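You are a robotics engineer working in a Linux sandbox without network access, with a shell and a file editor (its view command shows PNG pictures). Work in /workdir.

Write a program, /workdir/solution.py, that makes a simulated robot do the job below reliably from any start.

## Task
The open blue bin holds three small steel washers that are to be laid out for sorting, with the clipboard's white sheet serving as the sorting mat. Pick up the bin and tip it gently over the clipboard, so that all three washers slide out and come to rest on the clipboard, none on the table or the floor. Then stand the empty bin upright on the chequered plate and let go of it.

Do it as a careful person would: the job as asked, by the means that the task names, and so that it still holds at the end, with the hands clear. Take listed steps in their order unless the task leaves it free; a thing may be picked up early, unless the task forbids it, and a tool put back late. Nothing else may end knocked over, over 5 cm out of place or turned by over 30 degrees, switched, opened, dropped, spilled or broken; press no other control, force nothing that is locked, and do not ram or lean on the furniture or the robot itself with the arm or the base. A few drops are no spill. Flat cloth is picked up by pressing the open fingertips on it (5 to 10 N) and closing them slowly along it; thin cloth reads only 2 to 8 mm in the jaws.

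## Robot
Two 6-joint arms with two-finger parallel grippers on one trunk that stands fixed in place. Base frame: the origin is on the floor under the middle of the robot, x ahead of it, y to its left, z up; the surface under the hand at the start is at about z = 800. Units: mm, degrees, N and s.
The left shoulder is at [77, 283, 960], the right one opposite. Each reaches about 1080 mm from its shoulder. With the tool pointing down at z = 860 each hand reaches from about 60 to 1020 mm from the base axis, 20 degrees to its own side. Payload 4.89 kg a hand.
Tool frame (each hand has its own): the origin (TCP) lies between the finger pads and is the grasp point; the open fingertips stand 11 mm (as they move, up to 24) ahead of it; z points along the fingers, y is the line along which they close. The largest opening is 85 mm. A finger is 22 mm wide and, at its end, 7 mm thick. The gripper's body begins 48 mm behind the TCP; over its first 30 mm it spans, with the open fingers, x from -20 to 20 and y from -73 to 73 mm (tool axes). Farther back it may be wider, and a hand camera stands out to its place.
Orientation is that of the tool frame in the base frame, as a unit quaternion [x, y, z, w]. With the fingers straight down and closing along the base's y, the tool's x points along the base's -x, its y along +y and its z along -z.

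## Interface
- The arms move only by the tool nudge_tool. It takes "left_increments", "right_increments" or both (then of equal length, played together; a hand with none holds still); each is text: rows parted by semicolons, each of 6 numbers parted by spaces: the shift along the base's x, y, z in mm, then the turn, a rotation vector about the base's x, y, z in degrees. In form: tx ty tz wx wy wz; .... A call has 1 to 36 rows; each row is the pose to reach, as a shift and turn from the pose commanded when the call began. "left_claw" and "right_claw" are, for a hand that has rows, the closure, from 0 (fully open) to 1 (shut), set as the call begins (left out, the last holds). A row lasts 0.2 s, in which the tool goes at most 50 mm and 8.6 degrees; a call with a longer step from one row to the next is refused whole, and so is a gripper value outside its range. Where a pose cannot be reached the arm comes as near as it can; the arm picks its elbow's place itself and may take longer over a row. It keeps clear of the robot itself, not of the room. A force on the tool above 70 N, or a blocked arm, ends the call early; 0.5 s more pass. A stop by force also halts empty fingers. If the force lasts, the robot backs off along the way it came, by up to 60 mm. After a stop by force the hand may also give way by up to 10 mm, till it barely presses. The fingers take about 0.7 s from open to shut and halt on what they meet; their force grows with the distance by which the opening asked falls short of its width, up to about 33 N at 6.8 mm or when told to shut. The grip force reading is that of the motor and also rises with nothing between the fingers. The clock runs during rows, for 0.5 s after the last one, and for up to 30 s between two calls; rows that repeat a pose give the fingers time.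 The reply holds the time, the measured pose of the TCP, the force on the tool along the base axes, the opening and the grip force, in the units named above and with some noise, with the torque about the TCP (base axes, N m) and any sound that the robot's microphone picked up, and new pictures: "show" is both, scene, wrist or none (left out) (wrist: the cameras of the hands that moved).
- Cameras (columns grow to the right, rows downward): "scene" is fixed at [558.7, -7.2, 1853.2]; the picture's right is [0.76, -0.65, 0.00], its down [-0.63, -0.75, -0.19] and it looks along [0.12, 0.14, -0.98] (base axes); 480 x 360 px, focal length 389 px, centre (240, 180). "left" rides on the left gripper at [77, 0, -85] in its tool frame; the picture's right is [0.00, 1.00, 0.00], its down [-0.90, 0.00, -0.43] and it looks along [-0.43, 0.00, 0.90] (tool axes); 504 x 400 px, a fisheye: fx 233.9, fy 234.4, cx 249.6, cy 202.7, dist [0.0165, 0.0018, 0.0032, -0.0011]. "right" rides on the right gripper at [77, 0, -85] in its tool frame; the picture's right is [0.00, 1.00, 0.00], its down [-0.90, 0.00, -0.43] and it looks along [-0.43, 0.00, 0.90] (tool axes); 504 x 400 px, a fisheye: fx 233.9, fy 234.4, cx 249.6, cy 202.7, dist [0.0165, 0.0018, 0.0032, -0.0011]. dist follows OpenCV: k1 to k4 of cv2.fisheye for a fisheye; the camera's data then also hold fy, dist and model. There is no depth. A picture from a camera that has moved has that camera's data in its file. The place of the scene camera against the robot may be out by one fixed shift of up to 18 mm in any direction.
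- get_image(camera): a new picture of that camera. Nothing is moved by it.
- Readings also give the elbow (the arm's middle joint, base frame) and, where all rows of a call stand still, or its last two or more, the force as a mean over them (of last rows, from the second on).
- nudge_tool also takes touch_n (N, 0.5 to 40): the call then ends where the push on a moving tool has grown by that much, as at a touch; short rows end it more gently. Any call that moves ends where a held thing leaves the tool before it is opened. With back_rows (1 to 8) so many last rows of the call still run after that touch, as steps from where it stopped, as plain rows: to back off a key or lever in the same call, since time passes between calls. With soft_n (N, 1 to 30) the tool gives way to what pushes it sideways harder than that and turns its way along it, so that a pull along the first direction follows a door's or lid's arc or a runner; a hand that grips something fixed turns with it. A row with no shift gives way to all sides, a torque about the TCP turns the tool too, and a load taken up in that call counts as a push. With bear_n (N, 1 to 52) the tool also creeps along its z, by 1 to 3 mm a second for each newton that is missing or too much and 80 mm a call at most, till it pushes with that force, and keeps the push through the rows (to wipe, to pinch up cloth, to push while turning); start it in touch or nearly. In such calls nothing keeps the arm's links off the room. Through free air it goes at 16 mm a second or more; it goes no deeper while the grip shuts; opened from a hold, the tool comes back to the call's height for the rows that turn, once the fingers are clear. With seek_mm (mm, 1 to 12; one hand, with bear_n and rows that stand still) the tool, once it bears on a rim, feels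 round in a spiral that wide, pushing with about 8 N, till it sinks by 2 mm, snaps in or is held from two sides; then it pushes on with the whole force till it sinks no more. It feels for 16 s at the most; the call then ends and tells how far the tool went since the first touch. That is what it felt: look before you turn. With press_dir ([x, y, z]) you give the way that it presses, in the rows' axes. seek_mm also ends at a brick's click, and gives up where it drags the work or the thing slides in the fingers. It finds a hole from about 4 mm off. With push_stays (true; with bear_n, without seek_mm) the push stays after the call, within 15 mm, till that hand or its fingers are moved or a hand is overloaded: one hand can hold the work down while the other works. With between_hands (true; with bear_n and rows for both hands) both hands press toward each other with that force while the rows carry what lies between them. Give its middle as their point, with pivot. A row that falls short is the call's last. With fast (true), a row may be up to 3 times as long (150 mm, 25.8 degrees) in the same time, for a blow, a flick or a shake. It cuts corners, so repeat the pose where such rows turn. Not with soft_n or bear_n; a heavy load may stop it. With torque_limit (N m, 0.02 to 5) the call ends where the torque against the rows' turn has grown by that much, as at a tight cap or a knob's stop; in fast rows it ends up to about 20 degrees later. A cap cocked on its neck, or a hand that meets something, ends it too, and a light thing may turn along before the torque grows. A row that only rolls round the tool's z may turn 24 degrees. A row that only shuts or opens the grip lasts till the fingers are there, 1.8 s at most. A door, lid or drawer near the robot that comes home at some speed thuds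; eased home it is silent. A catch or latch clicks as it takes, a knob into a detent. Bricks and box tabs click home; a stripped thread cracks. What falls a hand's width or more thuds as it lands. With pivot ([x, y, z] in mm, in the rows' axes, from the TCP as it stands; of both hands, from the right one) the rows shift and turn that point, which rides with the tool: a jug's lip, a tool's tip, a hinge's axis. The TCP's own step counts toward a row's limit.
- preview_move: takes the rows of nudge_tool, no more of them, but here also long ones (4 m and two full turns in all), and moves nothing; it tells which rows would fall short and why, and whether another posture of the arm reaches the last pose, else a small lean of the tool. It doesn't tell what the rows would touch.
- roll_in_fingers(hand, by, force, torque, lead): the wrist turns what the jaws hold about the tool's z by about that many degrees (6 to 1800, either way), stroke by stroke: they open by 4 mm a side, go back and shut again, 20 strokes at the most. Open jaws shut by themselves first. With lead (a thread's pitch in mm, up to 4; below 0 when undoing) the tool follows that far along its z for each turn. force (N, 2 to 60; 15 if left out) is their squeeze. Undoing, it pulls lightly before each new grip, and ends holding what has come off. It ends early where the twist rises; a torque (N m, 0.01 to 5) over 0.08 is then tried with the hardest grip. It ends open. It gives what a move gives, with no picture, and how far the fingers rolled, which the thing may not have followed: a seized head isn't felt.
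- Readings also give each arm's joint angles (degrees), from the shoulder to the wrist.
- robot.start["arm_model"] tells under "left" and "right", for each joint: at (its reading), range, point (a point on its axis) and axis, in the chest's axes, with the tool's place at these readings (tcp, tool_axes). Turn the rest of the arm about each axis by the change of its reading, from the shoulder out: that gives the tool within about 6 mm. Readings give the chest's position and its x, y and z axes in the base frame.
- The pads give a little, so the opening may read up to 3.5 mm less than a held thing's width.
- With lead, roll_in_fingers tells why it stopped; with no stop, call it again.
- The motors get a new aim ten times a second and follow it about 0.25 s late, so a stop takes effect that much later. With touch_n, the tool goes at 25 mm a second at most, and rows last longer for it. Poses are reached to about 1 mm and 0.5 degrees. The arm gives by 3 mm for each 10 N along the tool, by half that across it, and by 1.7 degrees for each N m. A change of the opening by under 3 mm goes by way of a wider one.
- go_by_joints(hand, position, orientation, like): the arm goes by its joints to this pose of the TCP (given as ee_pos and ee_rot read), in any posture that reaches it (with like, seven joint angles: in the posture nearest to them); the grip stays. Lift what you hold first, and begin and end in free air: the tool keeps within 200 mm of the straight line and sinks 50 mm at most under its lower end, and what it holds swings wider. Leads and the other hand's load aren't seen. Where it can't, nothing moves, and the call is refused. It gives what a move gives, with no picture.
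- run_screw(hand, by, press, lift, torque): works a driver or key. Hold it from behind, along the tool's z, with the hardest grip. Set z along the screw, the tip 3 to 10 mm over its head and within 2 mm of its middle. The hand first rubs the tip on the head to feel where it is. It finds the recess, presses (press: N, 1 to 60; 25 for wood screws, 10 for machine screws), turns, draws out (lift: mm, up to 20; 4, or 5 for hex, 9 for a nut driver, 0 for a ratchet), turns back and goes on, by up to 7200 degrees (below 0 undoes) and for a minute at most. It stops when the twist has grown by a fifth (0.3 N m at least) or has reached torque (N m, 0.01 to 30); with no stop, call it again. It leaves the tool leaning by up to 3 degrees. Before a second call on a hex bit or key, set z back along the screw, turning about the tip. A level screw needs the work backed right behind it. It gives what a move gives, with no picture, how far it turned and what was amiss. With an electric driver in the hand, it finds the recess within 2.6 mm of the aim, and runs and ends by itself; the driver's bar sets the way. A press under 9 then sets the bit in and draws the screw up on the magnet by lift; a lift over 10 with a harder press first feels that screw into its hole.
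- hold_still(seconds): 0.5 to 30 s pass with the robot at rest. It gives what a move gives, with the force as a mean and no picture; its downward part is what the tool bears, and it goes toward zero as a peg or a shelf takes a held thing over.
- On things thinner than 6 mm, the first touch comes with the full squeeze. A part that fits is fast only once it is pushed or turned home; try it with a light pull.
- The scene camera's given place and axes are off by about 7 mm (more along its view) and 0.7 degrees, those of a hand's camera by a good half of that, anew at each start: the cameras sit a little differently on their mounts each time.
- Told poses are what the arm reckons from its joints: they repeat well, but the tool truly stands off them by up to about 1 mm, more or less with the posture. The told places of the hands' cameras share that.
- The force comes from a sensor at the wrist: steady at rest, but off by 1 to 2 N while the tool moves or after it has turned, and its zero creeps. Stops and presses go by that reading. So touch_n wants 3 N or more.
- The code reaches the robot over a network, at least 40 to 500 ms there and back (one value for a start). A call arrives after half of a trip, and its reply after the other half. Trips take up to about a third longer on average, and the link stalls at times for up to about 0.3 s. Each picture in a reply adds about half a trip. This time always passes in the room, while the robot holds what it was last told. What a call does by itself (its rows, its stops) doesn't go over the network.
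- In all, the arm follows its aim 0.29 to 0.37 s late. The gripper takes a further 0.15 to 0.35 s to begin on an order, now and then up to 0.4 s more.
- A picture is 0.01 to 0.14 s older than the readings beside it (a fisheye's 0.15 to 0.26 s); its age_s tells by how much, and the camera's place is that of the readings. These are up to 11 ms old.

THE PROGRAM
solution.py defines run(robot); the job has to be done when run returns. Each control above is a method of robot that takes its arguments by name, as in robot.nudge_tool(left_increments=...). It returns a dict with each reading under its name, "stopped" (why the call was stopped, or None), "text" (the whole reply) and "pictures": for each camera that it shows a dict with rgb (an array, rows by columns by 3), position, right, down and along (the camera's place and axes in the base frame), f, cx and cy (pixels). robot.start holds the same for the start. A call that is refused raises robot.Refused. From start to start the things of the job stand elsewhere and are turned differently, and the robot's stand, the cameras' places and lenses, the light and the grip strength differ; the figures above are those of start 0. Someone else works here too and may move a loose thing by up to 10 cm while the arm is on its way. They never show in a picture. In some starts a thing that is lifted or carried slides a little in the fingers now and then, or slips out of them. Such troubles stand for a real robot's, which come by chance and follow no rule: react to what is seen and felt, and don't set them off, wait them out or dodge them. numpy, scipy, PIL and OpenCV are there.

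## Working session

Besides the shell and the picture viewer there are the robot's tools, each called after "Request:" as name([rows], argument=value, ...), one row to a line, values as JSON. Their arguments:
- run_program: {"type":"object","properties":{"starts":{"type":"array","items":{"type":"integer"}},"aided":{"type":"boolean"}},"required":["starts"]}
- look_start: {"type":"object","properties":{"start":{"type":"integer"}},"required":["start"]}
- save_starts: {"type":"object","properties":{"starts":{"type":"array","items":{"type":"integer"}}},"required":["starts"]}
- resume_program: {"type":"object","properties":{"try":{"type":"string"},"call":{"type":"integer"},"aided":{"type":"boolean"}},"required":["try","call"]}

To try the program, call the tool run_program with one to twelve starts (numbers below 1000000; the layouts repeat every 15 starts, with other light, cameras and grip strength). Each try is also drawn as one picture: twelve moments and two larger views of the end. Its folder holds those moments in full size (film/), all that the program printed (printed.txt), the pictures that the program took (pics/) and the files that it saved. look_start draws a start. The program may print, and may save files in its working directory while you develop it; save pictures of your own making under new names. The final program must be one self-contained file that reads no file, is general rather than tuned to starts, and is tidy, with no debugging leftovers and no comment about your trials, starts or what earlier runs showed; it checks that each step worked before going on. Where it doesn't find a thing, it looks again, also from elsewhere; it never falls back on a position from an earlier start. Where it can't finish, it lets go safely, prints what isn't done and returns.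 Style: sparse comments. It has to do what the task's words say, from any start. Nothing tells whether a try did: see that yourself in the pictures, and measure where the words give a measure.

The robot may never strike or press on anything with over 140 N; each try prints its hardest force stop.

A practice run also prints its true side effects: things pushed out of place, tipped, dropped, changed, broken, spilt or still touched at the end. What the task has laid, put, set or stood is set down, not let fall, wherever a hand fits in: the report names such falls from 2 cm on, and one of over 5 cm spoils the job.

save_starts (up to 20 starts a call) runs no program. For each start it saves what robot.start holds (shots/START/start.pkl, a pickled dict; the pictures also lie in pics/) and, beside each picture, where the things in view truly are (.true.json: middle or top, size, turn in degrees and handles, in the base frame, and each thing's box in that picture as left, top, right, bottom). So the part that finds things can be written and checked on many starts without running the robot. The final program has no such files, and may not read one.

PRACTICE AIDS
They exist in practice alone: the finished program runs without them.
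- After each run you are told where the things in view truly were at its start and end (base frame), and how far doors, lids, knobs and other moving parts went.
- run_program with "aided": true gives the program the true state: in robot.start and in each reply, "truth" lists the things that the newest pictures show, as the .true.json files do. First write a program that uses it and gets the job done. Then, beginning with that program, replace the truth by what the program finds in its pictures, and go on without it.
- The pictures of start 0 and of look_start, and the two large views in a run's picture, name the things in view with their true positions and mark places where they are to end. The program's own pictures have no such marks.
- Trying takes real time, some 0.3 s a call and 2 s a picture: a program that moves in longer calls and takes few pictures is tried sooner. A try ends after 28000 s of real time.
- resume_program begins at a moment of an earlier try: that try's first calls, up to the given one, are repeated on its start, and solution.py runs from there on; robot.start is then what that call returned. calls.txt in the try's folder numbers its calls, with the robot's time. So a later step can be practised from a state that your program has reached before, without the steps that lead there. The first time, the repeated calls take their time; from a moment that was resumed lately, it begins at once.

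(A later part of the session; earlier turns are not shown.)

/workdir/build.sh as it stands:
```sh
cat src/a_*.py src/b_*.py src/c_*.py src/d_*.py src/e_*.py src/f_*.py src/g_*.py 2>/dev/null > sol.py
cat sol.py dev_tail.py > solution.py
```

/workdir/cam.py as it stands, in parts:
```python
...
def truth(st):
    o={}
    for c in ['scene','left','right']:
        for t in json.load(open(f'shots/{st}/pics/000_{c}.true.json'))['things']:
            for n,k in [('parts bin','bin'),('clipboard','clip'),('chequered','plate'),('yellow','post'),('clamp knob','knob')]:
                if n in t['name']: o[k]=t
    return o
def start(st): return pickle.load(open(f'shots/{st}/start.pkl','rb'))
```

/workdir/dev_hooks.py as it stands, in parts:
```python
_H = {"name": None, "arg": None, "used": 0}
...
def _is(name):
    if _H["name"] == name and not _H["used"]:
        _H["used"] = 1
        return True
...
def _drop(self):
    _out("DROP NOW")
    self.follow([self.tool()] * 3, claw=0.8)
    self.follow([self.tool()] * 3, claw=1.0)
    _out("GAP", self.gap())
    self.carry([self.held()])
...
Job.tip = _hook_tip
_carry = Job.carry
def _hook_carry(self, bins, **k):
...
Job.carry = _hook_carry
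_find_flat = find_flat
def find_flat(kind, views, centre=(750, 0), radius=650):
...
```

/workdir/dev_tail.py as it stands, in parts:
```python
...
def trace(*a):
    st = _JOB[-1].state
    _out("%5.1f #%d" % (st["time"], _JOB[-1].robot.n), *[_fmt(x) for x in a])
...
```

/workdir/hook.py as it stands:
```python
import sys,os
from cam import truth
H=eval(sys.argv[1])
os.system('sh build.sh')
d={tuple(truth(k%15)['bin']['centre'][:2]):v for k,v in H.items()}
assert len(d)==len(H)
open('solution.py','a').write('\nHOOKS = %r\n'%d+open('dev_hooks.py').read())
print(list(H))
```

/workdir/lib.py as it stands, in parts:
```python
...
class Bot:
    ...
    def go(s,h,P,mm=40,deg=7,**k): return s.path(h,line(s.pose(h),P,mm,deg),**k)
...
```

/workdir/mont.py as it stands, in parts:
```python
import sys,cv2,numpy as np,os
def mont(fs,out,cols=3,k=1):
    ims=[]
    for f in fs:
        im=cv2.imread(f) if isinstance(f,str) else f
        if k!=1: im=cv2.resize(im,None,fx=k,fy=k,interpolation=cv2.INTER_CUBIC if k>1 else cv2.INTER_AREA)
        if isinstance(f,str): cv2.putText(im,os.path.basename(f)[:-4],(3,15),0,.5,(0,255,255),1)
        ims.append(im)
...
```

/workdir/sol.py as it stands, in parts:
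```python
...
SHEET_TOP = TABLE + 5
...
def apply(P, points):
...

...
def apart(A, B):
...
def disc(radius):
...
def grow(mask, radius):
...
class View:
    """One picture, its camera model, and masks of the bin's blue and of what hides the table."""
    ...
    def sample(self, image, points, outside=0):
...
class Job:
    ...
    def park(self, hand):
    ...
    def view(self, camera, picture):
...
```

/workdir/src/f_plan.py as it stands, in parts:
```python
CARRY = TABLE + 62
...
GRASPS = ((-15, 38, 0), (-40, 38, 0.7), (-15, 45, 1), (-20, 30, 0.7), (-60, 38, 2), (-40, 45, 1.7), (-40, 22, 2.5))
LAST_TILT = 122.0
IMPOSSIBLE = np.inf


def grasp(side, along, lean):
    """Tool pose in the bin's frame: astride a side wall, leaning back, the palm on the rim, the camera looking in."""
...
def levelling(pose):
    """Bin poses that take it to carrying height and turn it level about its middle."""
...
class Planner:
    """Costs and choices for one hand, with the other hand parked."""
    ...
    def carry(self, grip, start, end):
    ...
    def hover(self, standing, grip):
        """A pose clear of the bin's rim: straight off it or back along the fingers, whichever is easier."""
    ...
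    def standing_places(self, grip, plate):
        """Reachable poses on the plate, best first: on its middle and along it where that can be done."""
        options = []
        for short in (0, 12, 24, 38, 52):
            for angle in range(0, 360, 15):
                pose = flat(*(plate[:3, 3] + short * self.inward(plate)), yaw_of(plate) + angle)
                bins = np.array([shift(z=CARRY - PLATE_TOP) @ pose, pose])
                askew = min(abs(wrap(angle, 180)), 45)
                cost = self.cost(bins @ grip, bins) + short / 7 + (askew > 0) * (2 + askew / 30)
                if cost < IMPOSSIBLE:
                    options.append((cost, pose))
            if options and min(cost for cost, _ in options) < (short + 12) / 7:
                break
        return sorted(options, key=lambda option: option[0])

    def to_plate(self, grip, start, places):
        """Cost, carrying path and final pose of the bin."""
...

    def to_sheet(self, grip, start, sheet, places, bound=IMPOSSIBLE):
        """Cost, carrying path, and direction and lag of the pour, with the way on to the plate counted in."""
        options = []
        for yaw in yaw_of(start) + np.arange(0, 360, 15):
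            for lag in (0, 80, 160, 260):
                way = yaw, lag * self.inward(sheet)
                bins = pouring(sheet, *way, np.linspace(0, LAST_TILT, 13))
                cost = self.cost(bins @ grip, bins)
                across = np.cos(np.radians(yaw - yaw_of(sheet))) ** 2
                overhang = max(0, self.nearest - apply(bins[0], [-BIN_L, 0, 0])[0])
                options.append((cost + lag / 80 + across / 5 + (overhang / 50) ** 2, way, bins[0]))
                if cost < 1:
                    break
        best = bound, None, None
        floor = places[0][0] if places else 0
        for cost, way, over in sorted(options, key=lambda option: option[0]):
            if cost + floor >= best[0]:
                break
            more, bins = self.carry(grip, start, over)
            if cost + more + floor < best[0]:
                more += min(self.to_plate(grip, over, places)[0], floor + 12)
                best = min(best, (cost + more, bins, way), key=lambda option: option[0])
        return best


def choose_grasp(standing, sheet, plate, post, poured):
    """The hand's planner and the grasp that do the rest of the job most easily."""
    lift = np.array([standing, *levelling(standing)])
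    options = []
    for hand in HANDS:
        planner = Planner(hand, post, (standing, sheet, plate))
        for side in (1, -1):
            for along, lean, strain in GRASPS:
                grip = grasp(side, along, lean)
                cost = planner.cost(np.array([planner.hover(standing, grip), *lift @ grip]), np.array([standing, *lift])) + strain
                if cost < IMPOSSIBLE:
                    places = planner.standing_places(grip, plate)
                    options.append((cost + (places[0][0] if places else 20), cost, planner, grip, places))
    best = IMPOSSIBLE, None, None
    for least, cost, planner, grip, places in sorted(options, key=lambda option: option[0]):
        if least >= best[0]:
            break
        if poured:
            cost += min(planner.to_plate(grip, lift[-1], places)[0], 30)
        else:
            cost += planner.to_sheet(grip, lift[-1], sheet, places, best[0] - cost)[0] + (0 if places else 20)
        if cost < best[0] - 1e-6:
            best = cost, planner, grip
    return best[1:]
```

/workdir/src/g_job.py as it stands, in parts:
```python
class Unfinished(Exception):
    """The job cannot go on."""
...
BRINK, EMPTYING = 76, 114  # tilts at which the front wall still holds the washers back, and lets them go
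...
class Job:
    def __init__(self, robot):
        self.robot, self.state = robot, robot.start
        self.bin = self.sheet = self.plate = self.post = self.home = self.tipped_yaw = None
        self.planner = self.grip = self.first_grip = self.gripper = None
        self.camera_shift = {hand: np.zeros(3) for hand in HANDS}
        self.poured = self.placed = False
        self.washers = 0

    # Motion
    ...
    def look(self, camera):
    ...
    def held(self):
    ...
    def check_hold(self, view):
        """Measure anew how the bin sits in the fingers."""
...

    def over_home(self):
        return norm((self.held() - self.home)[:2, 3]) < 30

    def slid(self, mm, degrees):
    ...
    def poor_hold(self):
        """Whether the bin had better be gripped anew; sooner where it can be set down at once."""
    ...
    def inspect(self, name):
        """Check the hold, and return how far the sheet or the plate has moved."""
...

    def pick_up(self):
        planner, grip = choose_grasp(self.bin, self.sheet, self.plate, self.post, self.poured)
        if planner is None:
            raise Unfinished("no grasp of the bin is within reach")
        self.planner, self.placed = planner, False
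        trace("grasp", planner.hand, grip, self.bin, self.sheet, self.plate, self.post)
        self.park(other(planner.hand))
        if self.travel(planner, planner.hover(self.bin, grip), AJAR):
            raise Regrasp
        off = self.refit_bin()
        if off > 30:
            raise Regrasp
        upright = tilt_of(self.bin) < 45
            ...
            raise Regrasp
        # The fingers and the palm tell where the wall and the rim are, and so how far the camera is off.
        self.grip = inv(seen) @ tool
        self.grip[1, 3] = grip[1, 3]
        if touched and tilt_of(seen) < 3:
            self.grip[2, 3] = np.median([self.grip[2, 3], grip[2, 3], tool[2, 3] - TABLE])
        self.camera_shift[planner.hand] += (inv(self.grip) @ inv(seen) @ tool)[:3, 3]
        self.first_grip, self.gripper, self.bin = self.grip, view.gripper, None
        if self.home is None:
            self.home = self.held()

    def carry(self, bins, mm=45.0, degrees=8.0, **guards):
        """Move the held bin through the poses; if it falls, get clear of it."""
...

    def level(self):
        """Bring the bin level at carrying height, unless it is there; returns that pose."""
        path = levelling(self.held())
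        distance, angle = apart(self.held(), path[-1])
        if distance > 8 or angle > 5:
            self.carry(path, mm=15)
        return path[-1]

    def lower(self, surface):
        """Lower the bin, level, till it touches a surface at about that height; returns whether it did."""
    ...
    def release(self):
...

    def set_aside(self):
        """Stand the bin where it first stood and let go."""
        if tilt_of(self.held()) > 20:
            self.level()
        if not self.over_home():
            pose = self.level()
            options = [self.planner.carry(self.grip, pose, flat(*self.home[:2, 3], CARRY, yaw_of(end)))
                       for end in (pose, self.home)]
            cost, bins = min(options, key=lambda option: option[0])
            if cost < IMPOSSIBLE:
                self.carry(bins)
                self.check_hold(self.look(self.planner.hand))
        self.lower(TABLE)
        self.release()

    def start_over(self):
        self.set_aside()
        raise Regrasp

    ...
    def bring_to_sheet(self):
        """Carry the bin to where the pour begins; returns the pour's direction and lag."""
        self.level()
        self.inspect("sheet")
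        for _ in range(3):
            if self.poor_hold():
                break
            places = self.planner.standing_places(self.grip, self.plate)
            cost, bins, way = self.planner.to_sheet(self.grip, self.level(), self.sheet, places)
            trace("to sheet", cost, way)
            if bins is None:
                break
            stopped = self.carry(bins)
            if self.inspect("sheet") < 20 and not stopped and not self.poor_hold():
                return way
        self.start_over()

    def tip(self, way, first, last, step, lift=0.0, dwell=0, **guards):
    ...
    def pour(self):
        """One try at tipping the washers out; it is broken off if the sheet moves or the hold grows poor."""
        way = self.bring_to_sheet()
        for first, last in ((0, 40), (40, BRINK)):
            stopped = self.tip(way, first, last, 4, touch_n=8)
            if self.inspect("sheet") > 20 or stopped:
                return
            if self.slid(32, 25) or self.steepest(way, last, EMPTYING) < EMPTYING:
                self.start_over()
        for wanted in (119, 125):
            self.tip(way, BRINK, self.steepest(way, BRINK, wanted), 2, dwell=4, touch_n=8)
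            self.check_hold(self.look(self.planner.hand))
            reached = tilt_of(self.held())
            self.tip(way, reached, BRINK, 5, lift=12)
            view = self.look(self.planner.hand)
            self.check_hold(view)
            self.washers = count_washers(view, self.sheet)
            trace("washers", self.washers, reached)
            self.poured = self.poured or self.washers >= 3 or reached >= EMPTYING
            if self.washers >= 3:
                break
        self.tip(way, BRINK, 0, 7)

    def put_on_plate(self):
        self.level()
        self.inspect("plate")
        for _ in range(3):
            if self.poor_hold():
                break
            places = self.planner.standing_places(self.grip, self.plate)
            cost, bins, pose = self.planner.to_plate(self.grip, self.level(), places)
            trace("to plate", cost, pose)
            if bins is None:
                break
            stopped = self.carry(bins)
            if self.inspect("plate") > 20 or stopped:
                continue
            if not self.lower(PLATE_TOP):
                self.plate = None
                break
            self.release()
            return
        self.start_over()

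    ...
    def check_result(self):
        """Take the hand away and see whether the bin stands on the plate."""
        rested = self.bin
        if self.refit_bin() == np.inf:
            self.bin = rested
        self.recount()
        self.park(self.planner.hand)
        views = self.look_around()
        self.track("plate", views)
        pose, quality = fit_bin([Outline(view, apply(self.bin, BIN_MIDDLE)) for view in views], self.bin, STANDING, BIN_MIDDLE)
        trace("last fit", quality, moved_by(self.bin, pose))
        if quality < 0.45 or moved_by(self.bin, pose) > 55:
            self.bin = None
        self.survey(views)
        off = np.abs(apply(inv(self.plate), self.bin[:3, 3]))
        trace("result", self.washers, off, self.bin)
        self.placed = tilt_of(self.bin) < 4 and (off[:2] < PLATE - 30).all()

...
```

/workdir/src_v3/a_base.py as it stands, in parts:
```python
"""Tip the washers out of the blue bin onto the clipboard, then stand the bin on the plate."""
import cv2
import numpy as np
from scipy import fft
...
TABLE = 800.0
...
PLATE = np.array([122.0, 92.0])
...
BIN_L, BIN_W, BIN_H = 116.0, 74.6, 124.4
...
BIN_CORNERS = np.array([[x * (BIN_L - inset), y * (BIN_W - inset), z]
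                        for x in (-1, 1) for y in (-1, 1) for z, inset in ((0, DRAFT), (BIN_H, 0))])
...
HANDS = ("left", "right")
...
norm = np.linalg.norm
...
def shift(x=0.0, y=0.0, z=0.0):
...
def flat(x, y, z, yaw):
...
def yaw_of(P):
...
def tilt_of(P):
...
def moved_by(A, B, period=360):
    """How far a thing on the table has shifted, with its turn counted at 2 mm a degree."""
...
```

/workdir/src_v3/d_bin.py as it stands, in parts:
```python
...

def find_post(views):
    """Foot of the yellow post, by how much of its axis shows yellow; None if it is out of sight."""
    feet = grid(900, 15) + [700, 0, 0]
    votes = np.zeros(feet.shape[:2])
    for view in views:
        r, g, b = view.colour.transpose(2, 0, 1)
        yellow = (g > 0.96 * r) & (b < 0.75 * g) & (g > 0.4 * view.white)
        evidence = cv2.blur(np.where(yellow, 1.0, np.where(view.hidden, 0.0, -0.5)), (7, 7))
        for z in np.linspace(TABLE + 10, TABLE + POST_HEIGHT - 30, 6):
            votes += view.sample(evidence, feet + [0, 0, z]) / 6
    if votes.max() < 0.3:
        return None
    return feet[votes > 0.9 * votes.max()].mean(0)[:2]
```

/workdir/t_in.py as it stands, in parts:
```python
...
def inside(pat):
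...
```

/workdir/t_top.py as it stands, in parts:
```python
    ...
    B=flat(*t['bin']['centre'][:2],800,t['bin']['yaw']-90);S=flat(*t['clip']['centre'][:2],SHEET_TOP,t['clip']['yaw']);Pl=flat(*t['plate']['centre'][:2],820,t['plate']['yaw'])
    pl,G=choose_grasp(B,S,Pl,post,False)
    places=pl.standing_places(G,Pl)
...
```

View /workdir/v/m.png

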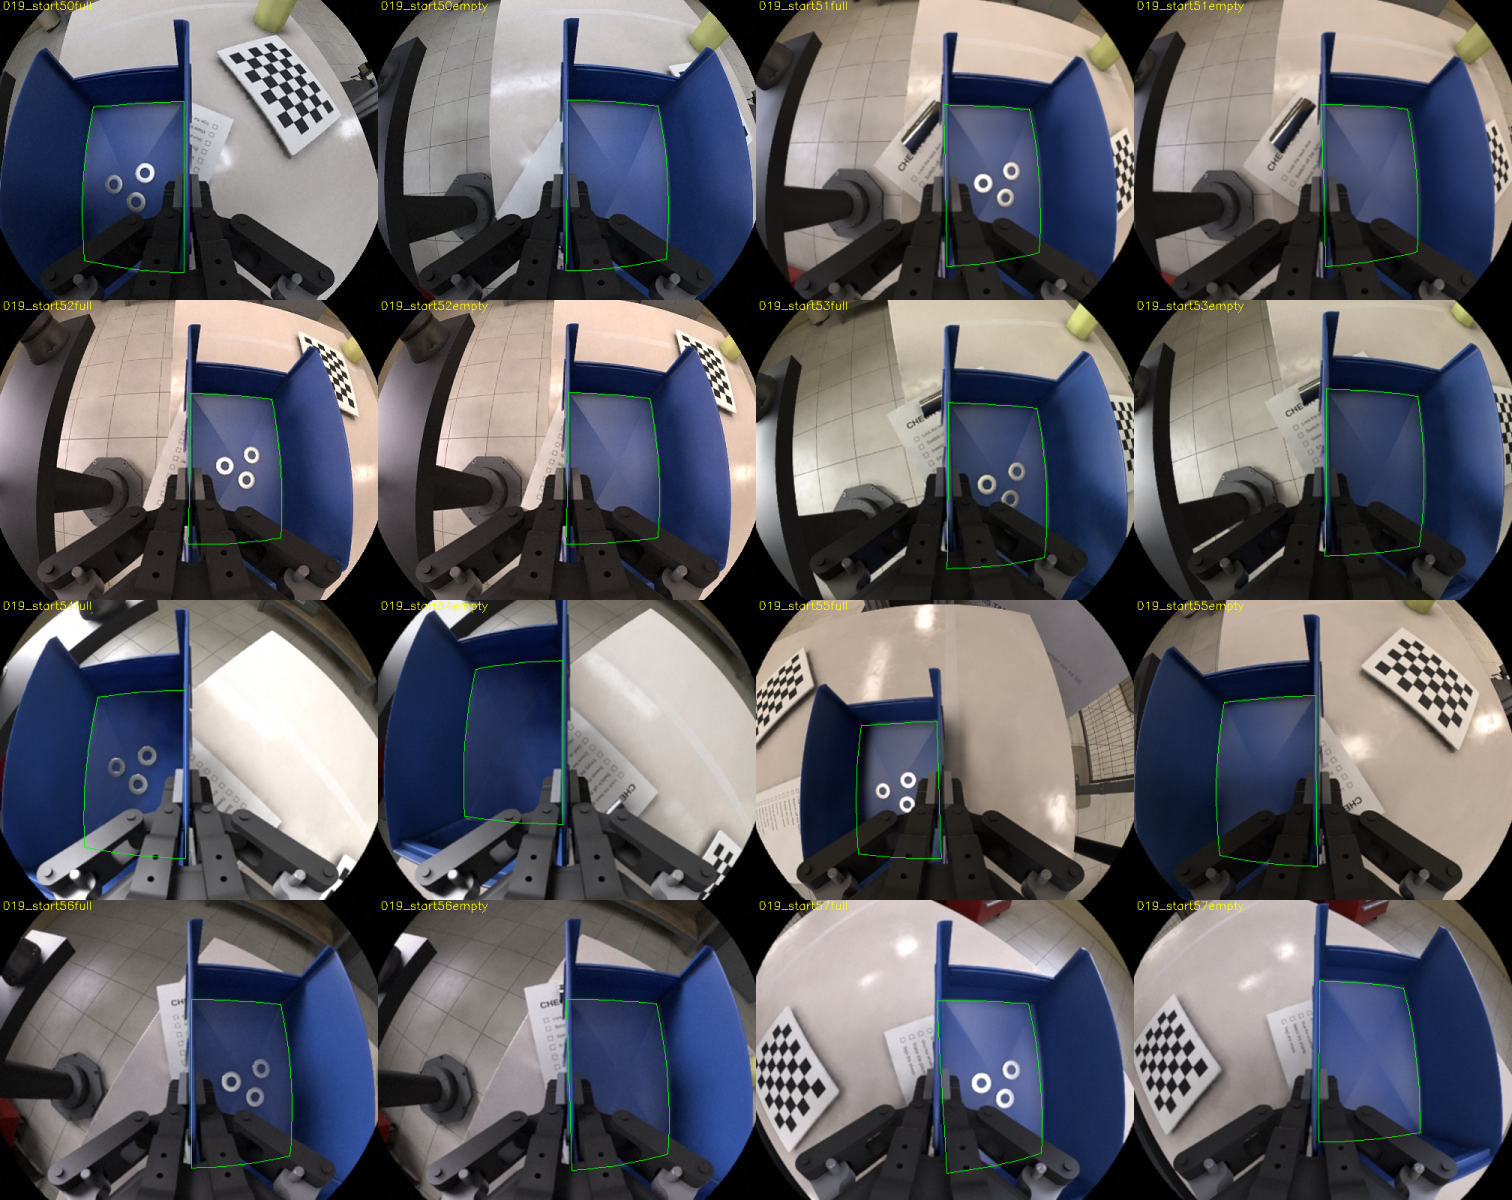

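```bash
cd /workdir && cat > t_in2.py <<'E'
from t_in import *
def left(view,pose):
    s, y = np.meshgrid(np.arange(-40.0, 160), np.arange(-58.0, 59))
    local = np.dstack([np.minimum(s, 109), y, 4 + np.maximum(s - 109, 0)])
    points = apply(pose, local.reshape(-1, 3)).reshape(local.shape)
    r, g, b = view.colour.transpose(2, 0, 1)
    greyness = view.sample((r + g) / (2 * b + 10), points)
    spots = cv2.morphologyEx(cv2.GaussianBlur(greyness,(0,0),1), cv2.MORPH_TOPHAT, disc(14))
    ok=~grow(view.sample(view.gripper, points, 1)>0,6)
    return greyness,spots*ok
import itertools
D=list(itertools.chain(*[inside(p) for p in sys.argv[1:]]));ims=[]
for name,kind,v,pose,f in D:
    g,s=left(v,pose)
    print(name,kind,[int((s>t).sum()) for t in (.1,.15,.2,.25)],round(float(s.max()),2))
    im=np.dstack([g*255,g*255,np.maximum(g*255,255*(s>.15))]).clip(0,255).astype('uint8');cv2.putText(im,name[-2:]+kind,(3,12),0,.4,(0,255,255),1);ims.append(im)
mont(ims,'v/m.png',8)
E
python3 t_in2.py 'runs/019*' 'runs/017*' 'runs/015*'
```

```text
019_start45 full [1476, 1226, 999, 712] 0.31
019_start45 empty [42, 0, 0, 0] 0.13
019_start46 full [1109, 963, 833, 689] 0.42
019_start46 empty [37, 0, 0, 0] 0.14
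019_start47 full [1531, 1295, 1092, 849] 0.34
019_start47 empty [29, 0, 0, 0] 0.13
019_start50 full [1400, 1185, 997, 846] 0.42
019_start50 empty [71, 23, 0, 0] 0.17
019_start51 full [1584, 1306, 1081, 817] 0.36
019_start51 empty [92, 23, 0, 0] 0.16
019_start52 full [1382, 1110, 833, 308] 0.3
019_start52 empty [53, 1, 0, 0] 0.15
019_start53 full [1269, 1105, 961, 822] 0.47
019_start53 empty [0, 0, 0, 0] 0.1
019_start54 full [1713, 1382, 1146, 961] 0.47
019_start54 empty [256, 156, 32, 0] 0.22
019_start55 full [1120, 806, 181, 14] 0.29
019_start55 empty [92, 50, 11, 0] 0.21
019_start56 full [1525, 1317, 1137, 940] 0.44
019_start56 empty [52, 0, 0, 0] 0.14
019_start57 full [1527, 1244, 1023, 781] 0.36
019_start57 empty [28, 0, 0, 0] 0.14
017_start30 full [1407, 1184, 989, 768] 0.35
017_start30 empty [27, 0, 0, 0] 0.12
017_start31 full [1527, 1346, 1195, 1016] 0.51
017_start31 empty [12, 0, 0, 0] 0.11
017_start32 full [1553, 1327, 1118, 892] 0.35
017_start32 empty [0, 0, 0, 0] 0.09
017_start34 full [1480, 1248, 1063, 866] 0.39
017_start34 empty [111, 51, 13, 0] 0.22
017_start35 full [819, 662, 530, 362] 0.35
017_start35 empty [0, 0, 0, 0] 0.09
017_start36 full [1000, 807, 642, 447] 0.48
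017_start36 empty [3, 0, 0, 0] 0.1
017_start37 full [1470, 1256, 1064, 820] 0.47
017_start37 empty [38, 0, 0, 0] 0.13
017_start38 full [1494, 1332, 1179, 1004] 0.49
017_start38 empty [31, 21, 15, 7] 0.32
017_start39 full [1687, 1453, 1268, 1057] 0.46
017_start39 empty [68, 53, 45, 41] 0.47
017_start43 full [1011, 820, 678, 555] 0.4
017_start43 empty [86, 37, 0, 0] 0.19
015_start15 full [1612, 1392, 1168, 918] 0.36
015_start15 empty [0, 0, 0, 0] 0.1
015_start16 full [1416, 1243, 1076, 908] 0.43
015_start16 empty [0, 0, 0, 0] 0.08
015_start17 full [1484, 1247, 1085, 906] 0.44
015_start17 empty [56, 2, 0, 0] 0.15
015_start18 full [1450, 1272, 1110, 936] 0.44
015_start18 empty [0, 0, 0, 0] 0.09
015_start19 full [1631, 1378, 1175, 988] 0.45
015_start19 empty [136, 12, 0, 0] 0.16
015_start20 full [1170, 1008, 865, 720] 0.41
015_start20 empty [1, 0, 0, 0] 0.1
015_start21 full [1474, 1203, 994, 769] 0.35
015_start21 empty [60, 0, 0, 0] 0.15
015_start22 full [1480, 1257, 1080, 854] 0.4
015_start22 empty [47, 0, 0, 0] 0.13
015_start23 full [1519, 1283, 1104, 918] 0.4
015_start23 empty [21, 0, 0, 0] 0.11
015_start24 full [1439, 1234, 1068, 873] 0.44
015_start24 empty [0, 0, 0, 0] 0.1
015_start26 full [1555, 1313, 1099, 878] 0.35
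015_start26 empty [30, 14, 11, 7] 0.3
015_start27 full [1524, 1305, 1111, 891] 0.47
015_start27 empty [62, 4, 0, 0] 0.15
```

View /workdir/v/m.png

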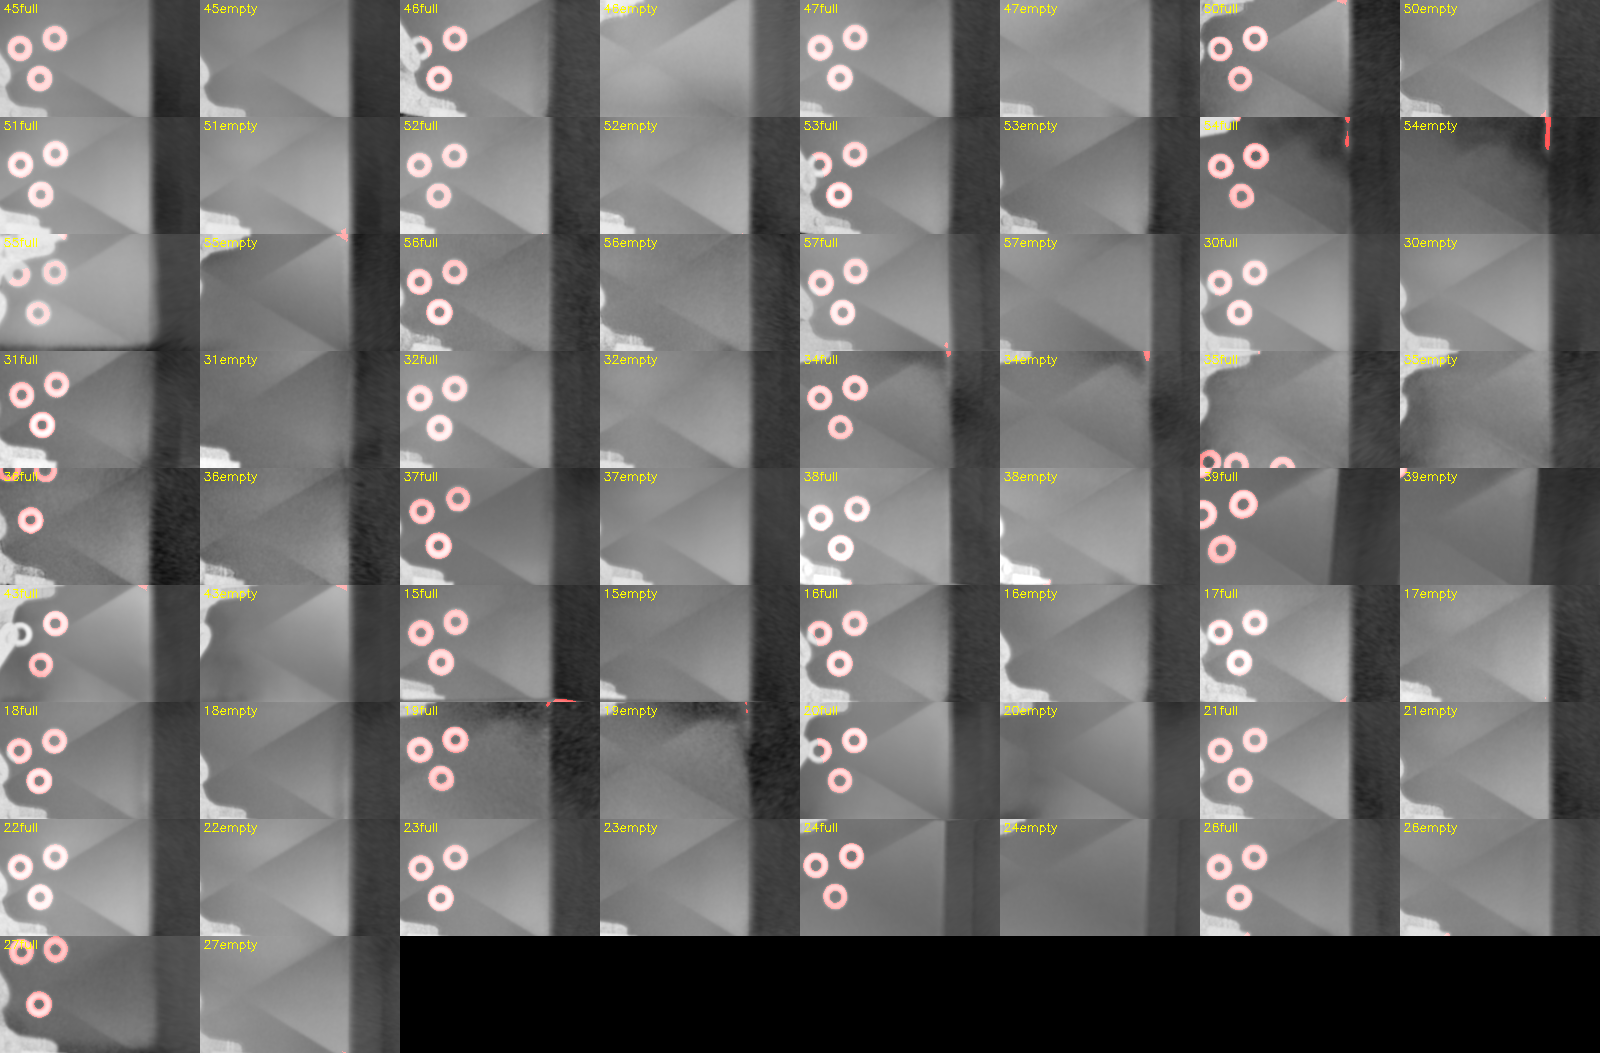

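```bash
cd /workdir && python3 - <<'E'
def sub(f,a,b):
    s=open(f).read(); assert s.count(a)==1,(f,a,s.count(a)); open(f,'w').write(s.replace(a,b))
g='src/g_job.py';p='src/f_plan.py';d='src/d_bin.py'
sub(d,'''def find_post(views):''','''def washer_in_bin(view, pose):
    """Whether a grey spot shows on the blue of the floor's front half or of the front wall."""
    way, across = np.meshgrid(np.arange(-20.0, 160), np.arange(-60.0, 61))
    local = np.dstack([np.minimum(way, BIN_L - 7), across, 4 + np.maximum(way - BIN_L + 7, 0)])
    points = apply(pose, local.reshape(-1, 3)).reshape(local.shape)
    r, g, b = view.colour.transpose(2, 0, 1)
    greyness = cv2.GaussianBlur(view.sample((r + g) / (2 * b + 10), points), (0, 0), 1)
    spots = (cv2.morphologyEx(greyness, cv2.MORPH_TOPHAT, disc(14)) > 0.15) & ~grow(view.sample(view.gripper, points, 1) > 0, 6)
    return cv2.morphologyEx(spots.astype(np.uint8), cv2.MORPH_OPEN, disc(2)).sum() > 130


def find_post(views):''')

s=open(p).read()
i=s.index('def choose_grasp')
s=s[:i]+'''def choose_grasp(standing, home, sheet, plate, post, poured):
    """Cost, planner and grasp that do the rest of the job most easily or, failing that, take the bin home."""
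    lift = np.array([standing, *levelling(standing)])
    options = []
    for hand in HANDS:
        planner = Planner(hand, post, (standing, sheet, plate))
        for side, (along, lean, strain), reverse in product((1, -1), GRASPS, (False, True)):
            grip = flat(0, 0, 0, 180 * reverse) @ grasp(side, along, lean)
            cost = planner.cost(np.array([planner.hover(standing, grip), *lift @ grip]), np.array([standing, *lift]))
            if cost < IMPOSSIBLE:
                options.append((cost + strain + 4 * reverse, planner, grip))
    best = IMPOSSIBLE, None, None
    for cost, planner, grip in sorted(options, key=lambda option: option[0]):
        if cost >= best[0]:
            break
        places = planner.standing_places(grip, plate)
        if poured:
            more, bins, _ = planner.to_plate(grip, lift[-1], places)
        else:
            more, bins, _ = planner.to_sheet(grip, lift[-1], sheet, places, best[0] - cost)
        if bins is None and best[0] > cost + 2 * STUCK:
            more = 2 * STUCK + min(planner.to_home(grip, lift[-1], home)[0], STUCK)
        if cost + more < best[0] - 1e-6:
            best = cost + more, planner, grip
    return best
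'''
open(p,'w').write(s)
sub(p,'''IMPOSSIBLE = np.inf
''','''STUCK = 40.0  # cost of a plan that cannot end the job without a new grasp
IMPOSSIBLE = np.inf
''')
sub(p,'''        for short in (0, 12, 24, 38, 52):''','''        for short in range(0, 61, 12):''')
sub(p,'''        floor = places[0][0] if places else 0
''','''        floor = places[0][0] if places else STUCK
''')
sub(p,'''                more += min(self.to_plate(grip, over, places)[0], floor + 12)
''','''                more += min(self.to_plate(grip, over, places)[0], STUCK)
''')
sub(p,'''    def to_sheet(self''','''    def to_home(self, grip, start, home):
        """Cost and carrying path to the home pose, or to the nearest turn of it that can be reached."""
        for angle in sorted(range(-180, 180, 30), key=abs):
            pose = flat(*home[:2, 3], TABLE, yaw_of(home) + angle)
            if self.cost(pose[None] @ grip, pose[None]) < IMPOSSIBLE:
                cost, bins = self.carry(grip, start, shift(z=CARRY - TABLE) @ pose)
                if bins is not None:
                    return cost + abs(angle) / 15, bins
        return IMPOSSIBLE, None

    def to_sheet(self''')
sub('src/a_base.py','''import cv2
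''','''from itertools import product

import cv2
''')

sub(g,'''        self.washers = 0
''','''        self.washers = self.tips = 0
''')
sub(g,'''    def over_home(self):
        return norm((self.held() - self.home)[:2, 3]) < 30
''','''    def over_home(self):
        return moved_by(self.home, flat(*self.held()[:2, 3], TABLE, yaw_of(self.held()))) < 45
''')
sub(g,'''    def pick_up(self):
        planner, grip = choose_grasp(self.bin, self.sheet, self.plate, self.post, self.poured)
        if planner is None:
            raise Unfinished("no grasp of the bin is within reach")
''','''    def plan_grasp(self):
        """Choose the hand and the grasp; if they cannot end the job, turn the bin's home so that others can."""
        def plan(standing):
            return choose_grasp(standing, self.home, self.sheet, self.plate, self.post, self.poured)

        if self.home is None:
            self.home = flat(*self.bin[:2, 3], TABLE, yaw_of(self.bin))
        cost, planner, grip = plan(self.bin)
        if cost >= STUCK:
            turned = (self.home @ flat(0, 0, 0, angle) for angle in sorted(range(-180, 180, 45), key=abs))
            better = next((pose for pose in turned if plan(pose)[0] < STUCK), None)
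            trace("stuck", cost, better)
            if better is not None:
                self.home = better
                cost, planner, grip = plan(self.bin)
            elif self.poured or cost >= 2 * STUCK:
                raise Unfinished("the bin cannot be brought to the " + ("plate" if self.poured else "clipboard"))
        if planner is None:
            raise Unfinished("no grasp of the bin is within reach")
        return planner, grip

    def pick_up(self):
        planner, grip = self.plan_grasp()
''')
sub(g,'''        if self.home is None:
            self.home = self.held()

''','''
''')
sub(g,'''    def level(self):''','''    def transport(self, bins):
        """Carry the bin along a level path in short legs, checking the hold between them; returns whether it arrived."""
        *legs, last = np.array_split(bins, 1 + len(bins) // 10)
        for leg in legs:
            stopped = self.carry(leg)
            self.check_hold(self.look(self.planner.hand))
            if stopped or leg[-1][2, 3] - apply(self.held(), BIN_CORNERS)[:, 2].min() > 20:
                return False
        return not self.carry(last)

    def level(self):''')
s=open(g).read()
i=s.index('    def set_aside');j=s.index('    def start_over')
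s=s[:i]+'''    def set_aside(self):
        """Stand the bin at its home and let go."""
        if tilt_of(self.held()) > 20:
            self.level()
        for _ in range(3):
            bins = None if self.over_home() else self.planner.to_home(self.grip, self.level(), self.home)[1]
            if bins is None:
                break
            arrived = self.transport(bins)
            self.check_hold(self.look(self.planner.hand))
            if arrived:
                break
        self.lower(TABLE)
        self.release()

'''+s[j:]
open(g,'w').write(s)
sub(g,'''        self.inspect("sheet")
        for _ in range(3):''','''        self.inspect("sheet")
        for _ in range(4):''')
sub(g,'''            stopped = self.carry(bins)
            if self.inspect("sheet") < 20 and not stopped and not self.poor_hold():''','''            arrived = self.transport(bins)
            if self.inspect("sheet") < 20 and arrived and not self.poor_hold():''')
sub(g,'''        self.inspect("plate")
        for _ in range(3):''','''        self.inspect("plate")
        for _ in range(4):''')
sub(g,'''            stopped = self.carry(bins)
            if self.inspect("plate") > 20 or stopped:''','''            arrived = self.transport(bins)
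            if self.inspect("plate") > 20 or not arrived:''')
sub(g,'''            self.poured = self.poured or self.washers >= 3 or reached >= EMPTYING
            if self.washers >= 3:
                break
        self.tip(way, BRINK, 0, 7)
''','''            self.tips += reached >= EMPTYING
            self.poured = self.washers >= 3 or self.tips > 0
            if self.washers >= 3:
                break
        self.tip(way, BRINK, 0, 7)
        if self.washers < 3 and self.tips < 6:
            view = self.look(self.planner.hand)
            self.check_hold(view)
            trace("in bin", washer_in_bin(view, self.held()))
            if washer_in_bin(view, self.held()):
                self.poured = False
                self.start_over()
''')
sub(g,'(off[:2] < PLATE - 30).all()','(off[:2] < PLATE - 22).all()')
E
sh build.sh; sed -i 's/pl,G=choose_grasp(B,S,Pl,post,False)/_c,pl,G=choose_grasp(B,B,S,Pl,post,False)/' t_plan.py t_top.py; python3 t_plan.py | cut -c1-200
cat > t_in3.py <<'E'
from t_in import *
import itertools
for name,kind,v,pose,f in itertools.chain(*[inside(p) for p in sys.argv[1:]]):
    if washer_in_bin(v,pose)!=(kind=='full'): print('WRONG',name,kind)
E
python3 t_in3.py 'runs/019*' 'runs/017*' 'runs/015*'
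```

```text
0 left [-15.  72.] 38 lag 0.0 in 0.1 cost 1.9 pour 0.6 yaw 90 | place 0.4 yaw 49 askew 0 off 0 [ -18.    4.   85.   73.   20. -157.] [ 36.  27. 128. 128. 120. -48.] reach 217 0.7s
1 left [-15.  72.] 38 lag 0.0 in 0.1 cost 5.5 pour 0.7 yaw 75 | place 3.5 yaw -26 askew 0 off 0 [  -2.   14.   75.   69.   19. -155.] [ 45.  34. 113. 123. 122. -54.] reach 169 1.1s
2 left [-40.  72.] 38 lag 0.0 in 0.2 cost 5.3 pour 0.3 yaw 90 | place 4.0 yaw 35 askew -45 off 0 [ -25.    5.   85.   60.   26. -163.] [ 30.  28. 117. 115. 122. -53.] reach 216 1.4s
3 right [-15. -72.] 38 lag 0.0 in 1.2 cost 5.9 pour 0.6 yaw -75 | place 0.5 yaw -19 askew 0 off 0 [  -8.    9.   86.   63.   24. -162.] [ 42.  28. 115. 118. 123. -57.] reach 217 1.4s
4 left [-40. -72.] 38 lag 80.0 in 0.1 cost 4.5 pour 0.6 yaw 135 | place 1.3 yaw -38 askew 0 off 0 [-27.  13.  63.  69.  20. -43.] [ 13.  40. 133. 236. 109. -23.] reach 119 1.6s
5 left [-15. -72.] 38 lag 0.0 in 0.1 cost 6.2 pour 0.5 yaw 75 | place 4.4 yaw 13 askew 90 off 0 [  -5.   33.   54.   48.   22. -159.] [ 33.  49.  80. 105. 126. -68.] reach 90 1.9s
6 left [-15.  72.] 38 lag 0.0 in 0.1 cost 2.3 pour 0.7 yaw 90 | place 0.6 yaw 20 askew 0 off 0 [ -17.   11.   78.   72.   18. -155.] [ 32.  32. 118. 126. 121. -51.] reach 181 0.7s
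7 left [-40.  72.] 38 lag 0.0 in 0.1 cost 2.9 pour 0.5 yaw 90 | place 1.6 yaw 77 askew 0 off 0 [ -14.    3.   77.   77.   17. -152.] [ 42.  32. 131. 135. 117. -41.] reach 177 0.8s
8 left [-15.  72.] 38 lag 0.0 in 0.1 cost 6.0 pour 1.0 yaw 90 | place 4.1 yaw 22 askew -60 off 0 [ -13.    9.   77.   80.   15. -150.] [ 36.  33. 124. 134. 120. -47.] reach 176 1.0s
9 left [-40. -72.] 38 lag 80.0 in 0.1 cost 5.1 pour 0.9 yaw 150 | place 1.2 yaw -80 askew 0 off 0 [-25.  10.  65.  67.  36. -28.] [  8.  38. 142. 257. 103. -11.] reach 128 1.3s
10 left [-15. -72.] 38 lag 0.0 in 0.1 cost 4.0 pour 0.5 yaw 75 | place 1.8 yaw -54 askew -0 off 0 [  -6.   22.   70.   55.   23. -160.] [ 36.  39.  96. 111. 125. -64.] reach 149 1.1s
11 left [-15.  72.] 38 lag 0.0 in 0.3 cost 5.5 pour 0.8 yaw 120 | place 3.6 yaw 58 askew -30 off 0 [ -47.   11.   79.   72.   18. -155.] [  2.  32. 119. 126. 121. -51.] reach 184 1.1s
12 left [-40. -72.] 38 lag 160.0 in 0.1 cost 3.7 pour 0.5 yaw -180 | place 0.7 yaw 91 askew 0 off 0 [24. 38. 35. 54. 76. 10.] [ 52.  55.  87. 217. 141.  34.] reach 38 0.5s
13 left [-15. -72.] 38 lag 0.0 in 0.1 cost 2.5 pour 0.5 yaw 75 | place 0.5 yaw 19 askew 0 off 0 [  -6.   27.   64.   52.   22. -160.] [ 35.  43.  89. 108. 125. -66.] reach 123 0.7s
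14 left [-15. -72.] 38 lag 0.0 in 0.1 cost 6.1 pour 0.6 yaw 90 | place 4.7 yaw 62 askew 60 off 0 [ -19.   21.   69.   61.   20. -158.] [ 25.  38. 101. 116. 124. -60.] reach 145 1.9s
```

```bash
cd /workdir && cat > t_mc.py <<'E'
from sol import *
import sol
from cam import start,truth
import time,sys
sol.trace=lambda *a:None
rng=np.random.default_rng(int(sys.argv[1]));mode=sys.argv[2]
class R: start=None
def off(P,r,y):
    a=rng.uniform(0,6.28);return flat(P[0,3]+r*np.cos(a),P[1,3]+r*np.sin(a),P[2,3],yaw_of(P)+rng.uniform(-y,y))
for st in range(15):
    s=start(st);t=truth(st)
    A=np.array([[0,0,0,1.]])
    post=find_post([View(s['pictures'][c],A) for c in ['scene','left','right']])
    B0=flat(*t['bin']['centre'][:2],800,t['bin']['yaw']-90);S0=flat(*t['clip']['centre'][:2],SHEET_TOP,t['clip']['yaw']);P0=flat(*t['plate']['centre'][:2],820,t['plate']['yaw'])
    res=[]
    for k in range(int(sys.argv[3])):
        j=Job(R);j.post=post;j.bin,j.sheet,j.plate=B0,S0,P0
        if mode=='bin': j.bin=off(B0,100,30)
        if mode=='sheet': j.sheet=off(S0,100,30)
        if mode=='plate': j.plate=off(P0,100,30)
        if mode=='fall': j.home=B0;j.bin=off(flat(*(B0[:2,3]+S0[:2,3])/2,800,0),60,180);j.poured=k%2==1
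        log='';t0=time.time()
        try:
            for n in range(6):
                pl,G=j.plan_grasp();cur=levelling(j.bin)[-1];places=pl.standing_places(G,j.plate);log+=pl.hand[0]+('r' if G[0,2]<0 else '')
                if not j.poured:
                    c,bins,way=pl.to_sheet(G,cur,j.sheet,places)
                    if bins is not None: j.poured=True;cur=bins[-1];log+='P'
                if j.poured:
                    c,bins,pose=pl.to_plate(G,cur,places)
                    if bins is not None: log+='%.0f'%apart(pose,j.plate)[0];break
                c,bins=pl.to_home(G,cur,j.home)
                if bins is not None: cur=bins[-1]
                j.bin=shift(z=TABLE-CARRY)@cur;log+='>'
            else: log+='LOOP'
        except Unfinished as e: log+='FAIL(%s %s)'%(str(e)[-9:],j.plate[:2,3].round())
        res.append(log+'/%.0fs'%(time.time()-t0))
    print(st,*res,flush=True)
E
(timeout 570 python3 t_mc.py 1 fall 6 > mc_fall.txt &) ; timeout 570 python3 t_mc.py 1 plate 6 > mc_plate.txt; sleep 5; cat mc_fall.txt mc_plate.txt
```

```text
0 lP0/1s r0/0s lP0/1s l0/0s lP0/1s l0/0s
1 rP0/1s r0/0s rP0/1s r0/0s rP0/1s r0/0s
2 lP0/1s l0/0s l>lP0/4s l0/0s lP0/1s l12/1s
3 rP0/2s r0/0s rP0/1s r0/0s rP0/2s r0/0s
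4 rP>l0/4s lr0/0s lP0/2s l0/0s rP>l0/4s l0/0s
5 lP0/1s r0/0s lP0/2s l0/1s rP0/1s r0/1s
6 lP0/1s l0/0s rP0/1s r0/0s lP0/1s l0/0s
7 lP0/1s l0/1s lP0/2s l0/1s rP0/2s l0/1s
8 rP0/1s r0/0s rP0/1s r0/0s lP0/1s l0/0s
9 lP0/1s l0/0s lP0/2s l0/0s lP0/2s l0/1s
10 rP0/2s l0/0s lP0/1s l0/0s lP0/1s l0/1s
11 lP0/1s l0/1s lP0/1s l0/0s lP0/1s l0/0s
12 rP0/1s r0/0s rP0/1s r0/0s lP0/1s r0/0s
13 lP0/2s l0/0s lP0/1s l0/0s lP0/2s l0/0s
14 lP0/1s l0/1s lP0/2s l0/1s lP0/2s l0/0s
0 lP0/1s lP0/1s lP0/1s lP0/1s lP0/1s lP0/1s
1 lP0/1s lP0/1s lP0/1s lP0/1s lP0/1s lP0/1s
2 lP60/2s lP0/1s lP12/2s lP0/1s lP0/2s lP0/2s
3 rP0/1s lP0/1s lP0/1s lP0/1s lP0/1s lP0/1s
4 lP0/1s lP0/2s lP36/1s lP12/2s lP12/1s lP36/1s
5 lP48/2s lP0/1s lP0/1s lP>r60/8s lP0/2s lP>r60/7s
6 lP0/1s lP0/1s lP0/1s lP0/1s lP0/1s lP0/1s
7 lP0/1s lP0/1s lP0/1s lP0/1s lP0/1s lP0/1s
8 lP0/1s lP0/1s rP0/1s rP0/2s rP0/1s lP12/1s
9 lP0/1s lP0/2s lP0/2s lP0/1s lP12/1s lP0/1s
10 lP0/1s lP0/1s lP0/1s lP0/1s lP0/1s lP0/1s
11 lP12/2s lP0/1s lP0/1s lP0/1s lP0/2s lP12/1s
12 lP0/1s lP0/1s lP0/1s lP0/1s lP0/0s lP0/0s
13 lP0/1s lP0/1s lP0/1s lP0/1s lP0/1s lP0/1s
14 lP48/2s lP0/2s lP0/1s lP0/2s lP0/3s lP0/1s
```

```bash
cd /workdir && (timeout 570 python3 t_mc.py 2 bin 6 > mc_bin.txt &) ; timeout 570 python3 t_mc.py 3 sheet 6 > mc_sheet.txt; sleep 8; cat mc_bin.txt mc_sheet.txt
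cat >> dev_hooks.py <<'E'
_steep = Job.steepest
def _hook_steep(self, way, first, wanted):
    r = _steep(self, way, first, wanted)
    if _H["name"] == "leftover" and wanted > 114 and _H["used"] < 2:
        _H["used"] += 1
        self.tips = 1
        return _H["arg"]
    return r
Job.steepest = _hook_steep
_bring = Job.bring_to_sheet
def _hook_bring(self):
    if _is("turned"):
        home = self.home
        self.level()
        self.home = home @ flat(0, 0, 0, _H["arg"])
        self.set_aside()
        self.home = home
        self.park(self.planner.hand)
        self.bin = None
        raise Regrasp
    return _bring(self)
Job.bring_to_sheet = _hook_bring
_choose = choose_grasp
def choose_grasp(standing, home, sheet, plate, post, poured):
    if _H["name"] == "reverse" and poured:
        global product
        real = product
        product = lambda a, b, c: real(a, b, (True,))
        r = _choose(standing, home, sheet, plate, post, poured)
        product = real
        return r
    return _choose(standing, home, sheet, plate, post, poured)
_put = Job.put_on_plate
def _hook_put(self):
    if _is("reverse"):
        self.home = self.home @ flat(0, 0, 0, _H["arg"])
        self.start_over()
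    _put(self)
Job.put_on_plate = _hook_put
E
python3 - <<'E'
s=open('dev_hooks.py').read()
a=s.index('_carry = Job.carry');b=s.index('_find_flat = find_flat')
s=s[:a]+'''_transport = Job.transport
def _hook_transport(self, bins):
    if _H["name"] == "dropcarry" and len(bins) > 6 and self.poured == _H["arg"][0] and _is("dropcarry"):
        k = int(len(bins) * _H["arg"][1])
        self.carry(bins[:k]); _drop(self)
        self.carry(bins[k:k + 2]); self.check_hold(self.look(self.planner.hand))
        return False
    return _transport(self, bins)
Job.transport = _hook_transport
'''+s[b:]
open('dev_hooks.py','w').write(s)
E
python3 hook.py "{62:('turned',130)}"
```

```text
0 lP0/1s lP0/1s lP0/1s lP0/1s lP0/1s lP0/1s
1 rP0/1s lP0/2s lP0/1s rP0/1s lP0/2s rP0/1s
2 lP0/1s lP0/1s lP0/1s lP0/1s lP0/1s lP0/2s
3 rP0/2s rP0/0s rP0/1s rP0/1s rP0/1s rP0/1s
4 lP0/1s lP0/1s lP0/1s lP0/1s lP0/1s lP0/1s
5 rP0/1s lP0/1s lP0/1s lP0/1s lP0/1s lP0/1s
6 lP0/0s lP0/1s lP0/1s lP0/1s lP0/1s lP0/0s
7 lP0/1s lP0/1s rP0/1s lP0/1s lP0/1s lP0/1s
8 rP0/1s rP0/1s rP0/2s lP0/1s rP0/1s rP0/2s
9 lP0/1s lP0/1s lP0/1s lP0/1s lP0/1s lP0/1s
10 lP0/1s lP0/1s lP0/1s lP0/1s lP0/1s lP0/1s
11 lP0/1s lP0/1s lP0/1s lP0/1s lP0/1s lP0/1s
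12 lP0/0s lP0/0s lP0/1s rr>rP0/3s rP0/1s lP0/1s
13 lP0/1s lP0/1s lP0/1s lP0/1s lP0/1s lP0/1s
14 lP0/1s lP0/2s lP0/2s lP0/1s lP0/2s lP0/2s
0 lP0/1s lP0/1s lP0/1s lP0/1s lP0/1s lP0/1s
1 lP0/1s lP0/1s lP0/1s lP0/1s lP0/1s lP0/1s
2 lP0/1s lP0/1s lP0/1s lP0/1s lP0/1s lP0/1s
3 lP0/1s lP0/1s lP0/1s lP0/1s lP0/1s lP0/1s
4 lP0/1s lP0/1s lP0/1s lP0/1s lP0/1s lP0/1s
5 lP0/1s lP0/1s lP0/1s lP0/1s lP0/1s lP0/1s
6 lP0/1s lP0/1s lP0/1s lP0/1s lP0/1s lP0/1s
7 lP0/1s lP0/1s lP0/1s lP0/1s lP0/1s lP0/1s
8 lP0/1s lP0/1s lP0/1s lP0/1s lP0/1s lP0/1s
9 lP0/1s lP0/1s lP0/1s lP0/1s lP0/1s lP0/1s
10 lP0/1s lP0/1s lP0/1s lP0/1s lP0/1s lP0/1s
11 lP0/1s lP0/1s lP0/1s lP0/1s lP0/1s lP0/1s
12 lP0/1s lP0/0s lP0/0s lP0/0s lP0/0s lP0/0s
13 lP0/1s lP0/1s lP0/1s lP0/1s lP0/1s lP0/1s
14 lP0/1s lP0/2s lP0/2s lP0/2s lP0/1s lP0/1s
[62]
```

Request:
run_program(starts=[62], aided=true)

```text
start 62: the program ran to its end; ended at 113 s after 69 calls; force stops 0; side effects: none; picture: runs/020_start62/film.png
truly, at the start (base frame, mm): parts bin middle [780.0, -39.0, 862.0], turned 90.0 degrees; clipboard middle [626.0, 208.0, 809.0], turned -3.0 degrees; washer middle [795.0, -59.0, 805.0], turned -90.0 degrees; washer middle [780.0, -19.0, 805.0], turned -90.0 degrees; washer middle [760.0, -49.0, 805.0], turned -90.0 degrees; chequered calibration plate middle [1116.0, 286.0, 810.0], turned 80.0 degrees
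truly, at the end (base frame, mm): parts bin middle [1110.0, 283.0, 882.0], turned 125.0 degrees; clipboard middle [626.0, 208.0, 809.0], turned -3.0 degrees; washer middle [652.0, 181.0, 806.0], turned -19.0 degrees; washer middle [601.0, 184.0, 806.0], turned 12.0 degrees; washer middle [629.0, 181.0, 806.0], turned 44.0 degrees; chequered calibration plate middle [1116.0, 286.0, 810.0], turned 80.0 degrees; camera swivel middle [580.0, -681.0, 1404.0], turned to -0.0 degrees (shut -75.0, open 30.0); depth camera middle [599.0, -670.0, 1475.0], turned to 20.0 degrees (shut 0.0, open 35.0); upper clamp knob middle [639.0, -645.0, 1109.0], turned to 0.0 degrees (shut 0.0, open 180.0)
truly, parts that move: camera swivel turns from -75 (shut) to 30 (open) degrees: -0 at the start, -0 to -0 on the way, -0 at the end; depth camera turns from 0 (shut) to 35 (open) degrees: 20 at the start, 20 to 20 on the way, 20 at the end; upper clamp knob turns from 0 (shut) to 180 (open) degrees: 0 at the start, 0 to 0 on the way, 0 at the end
```

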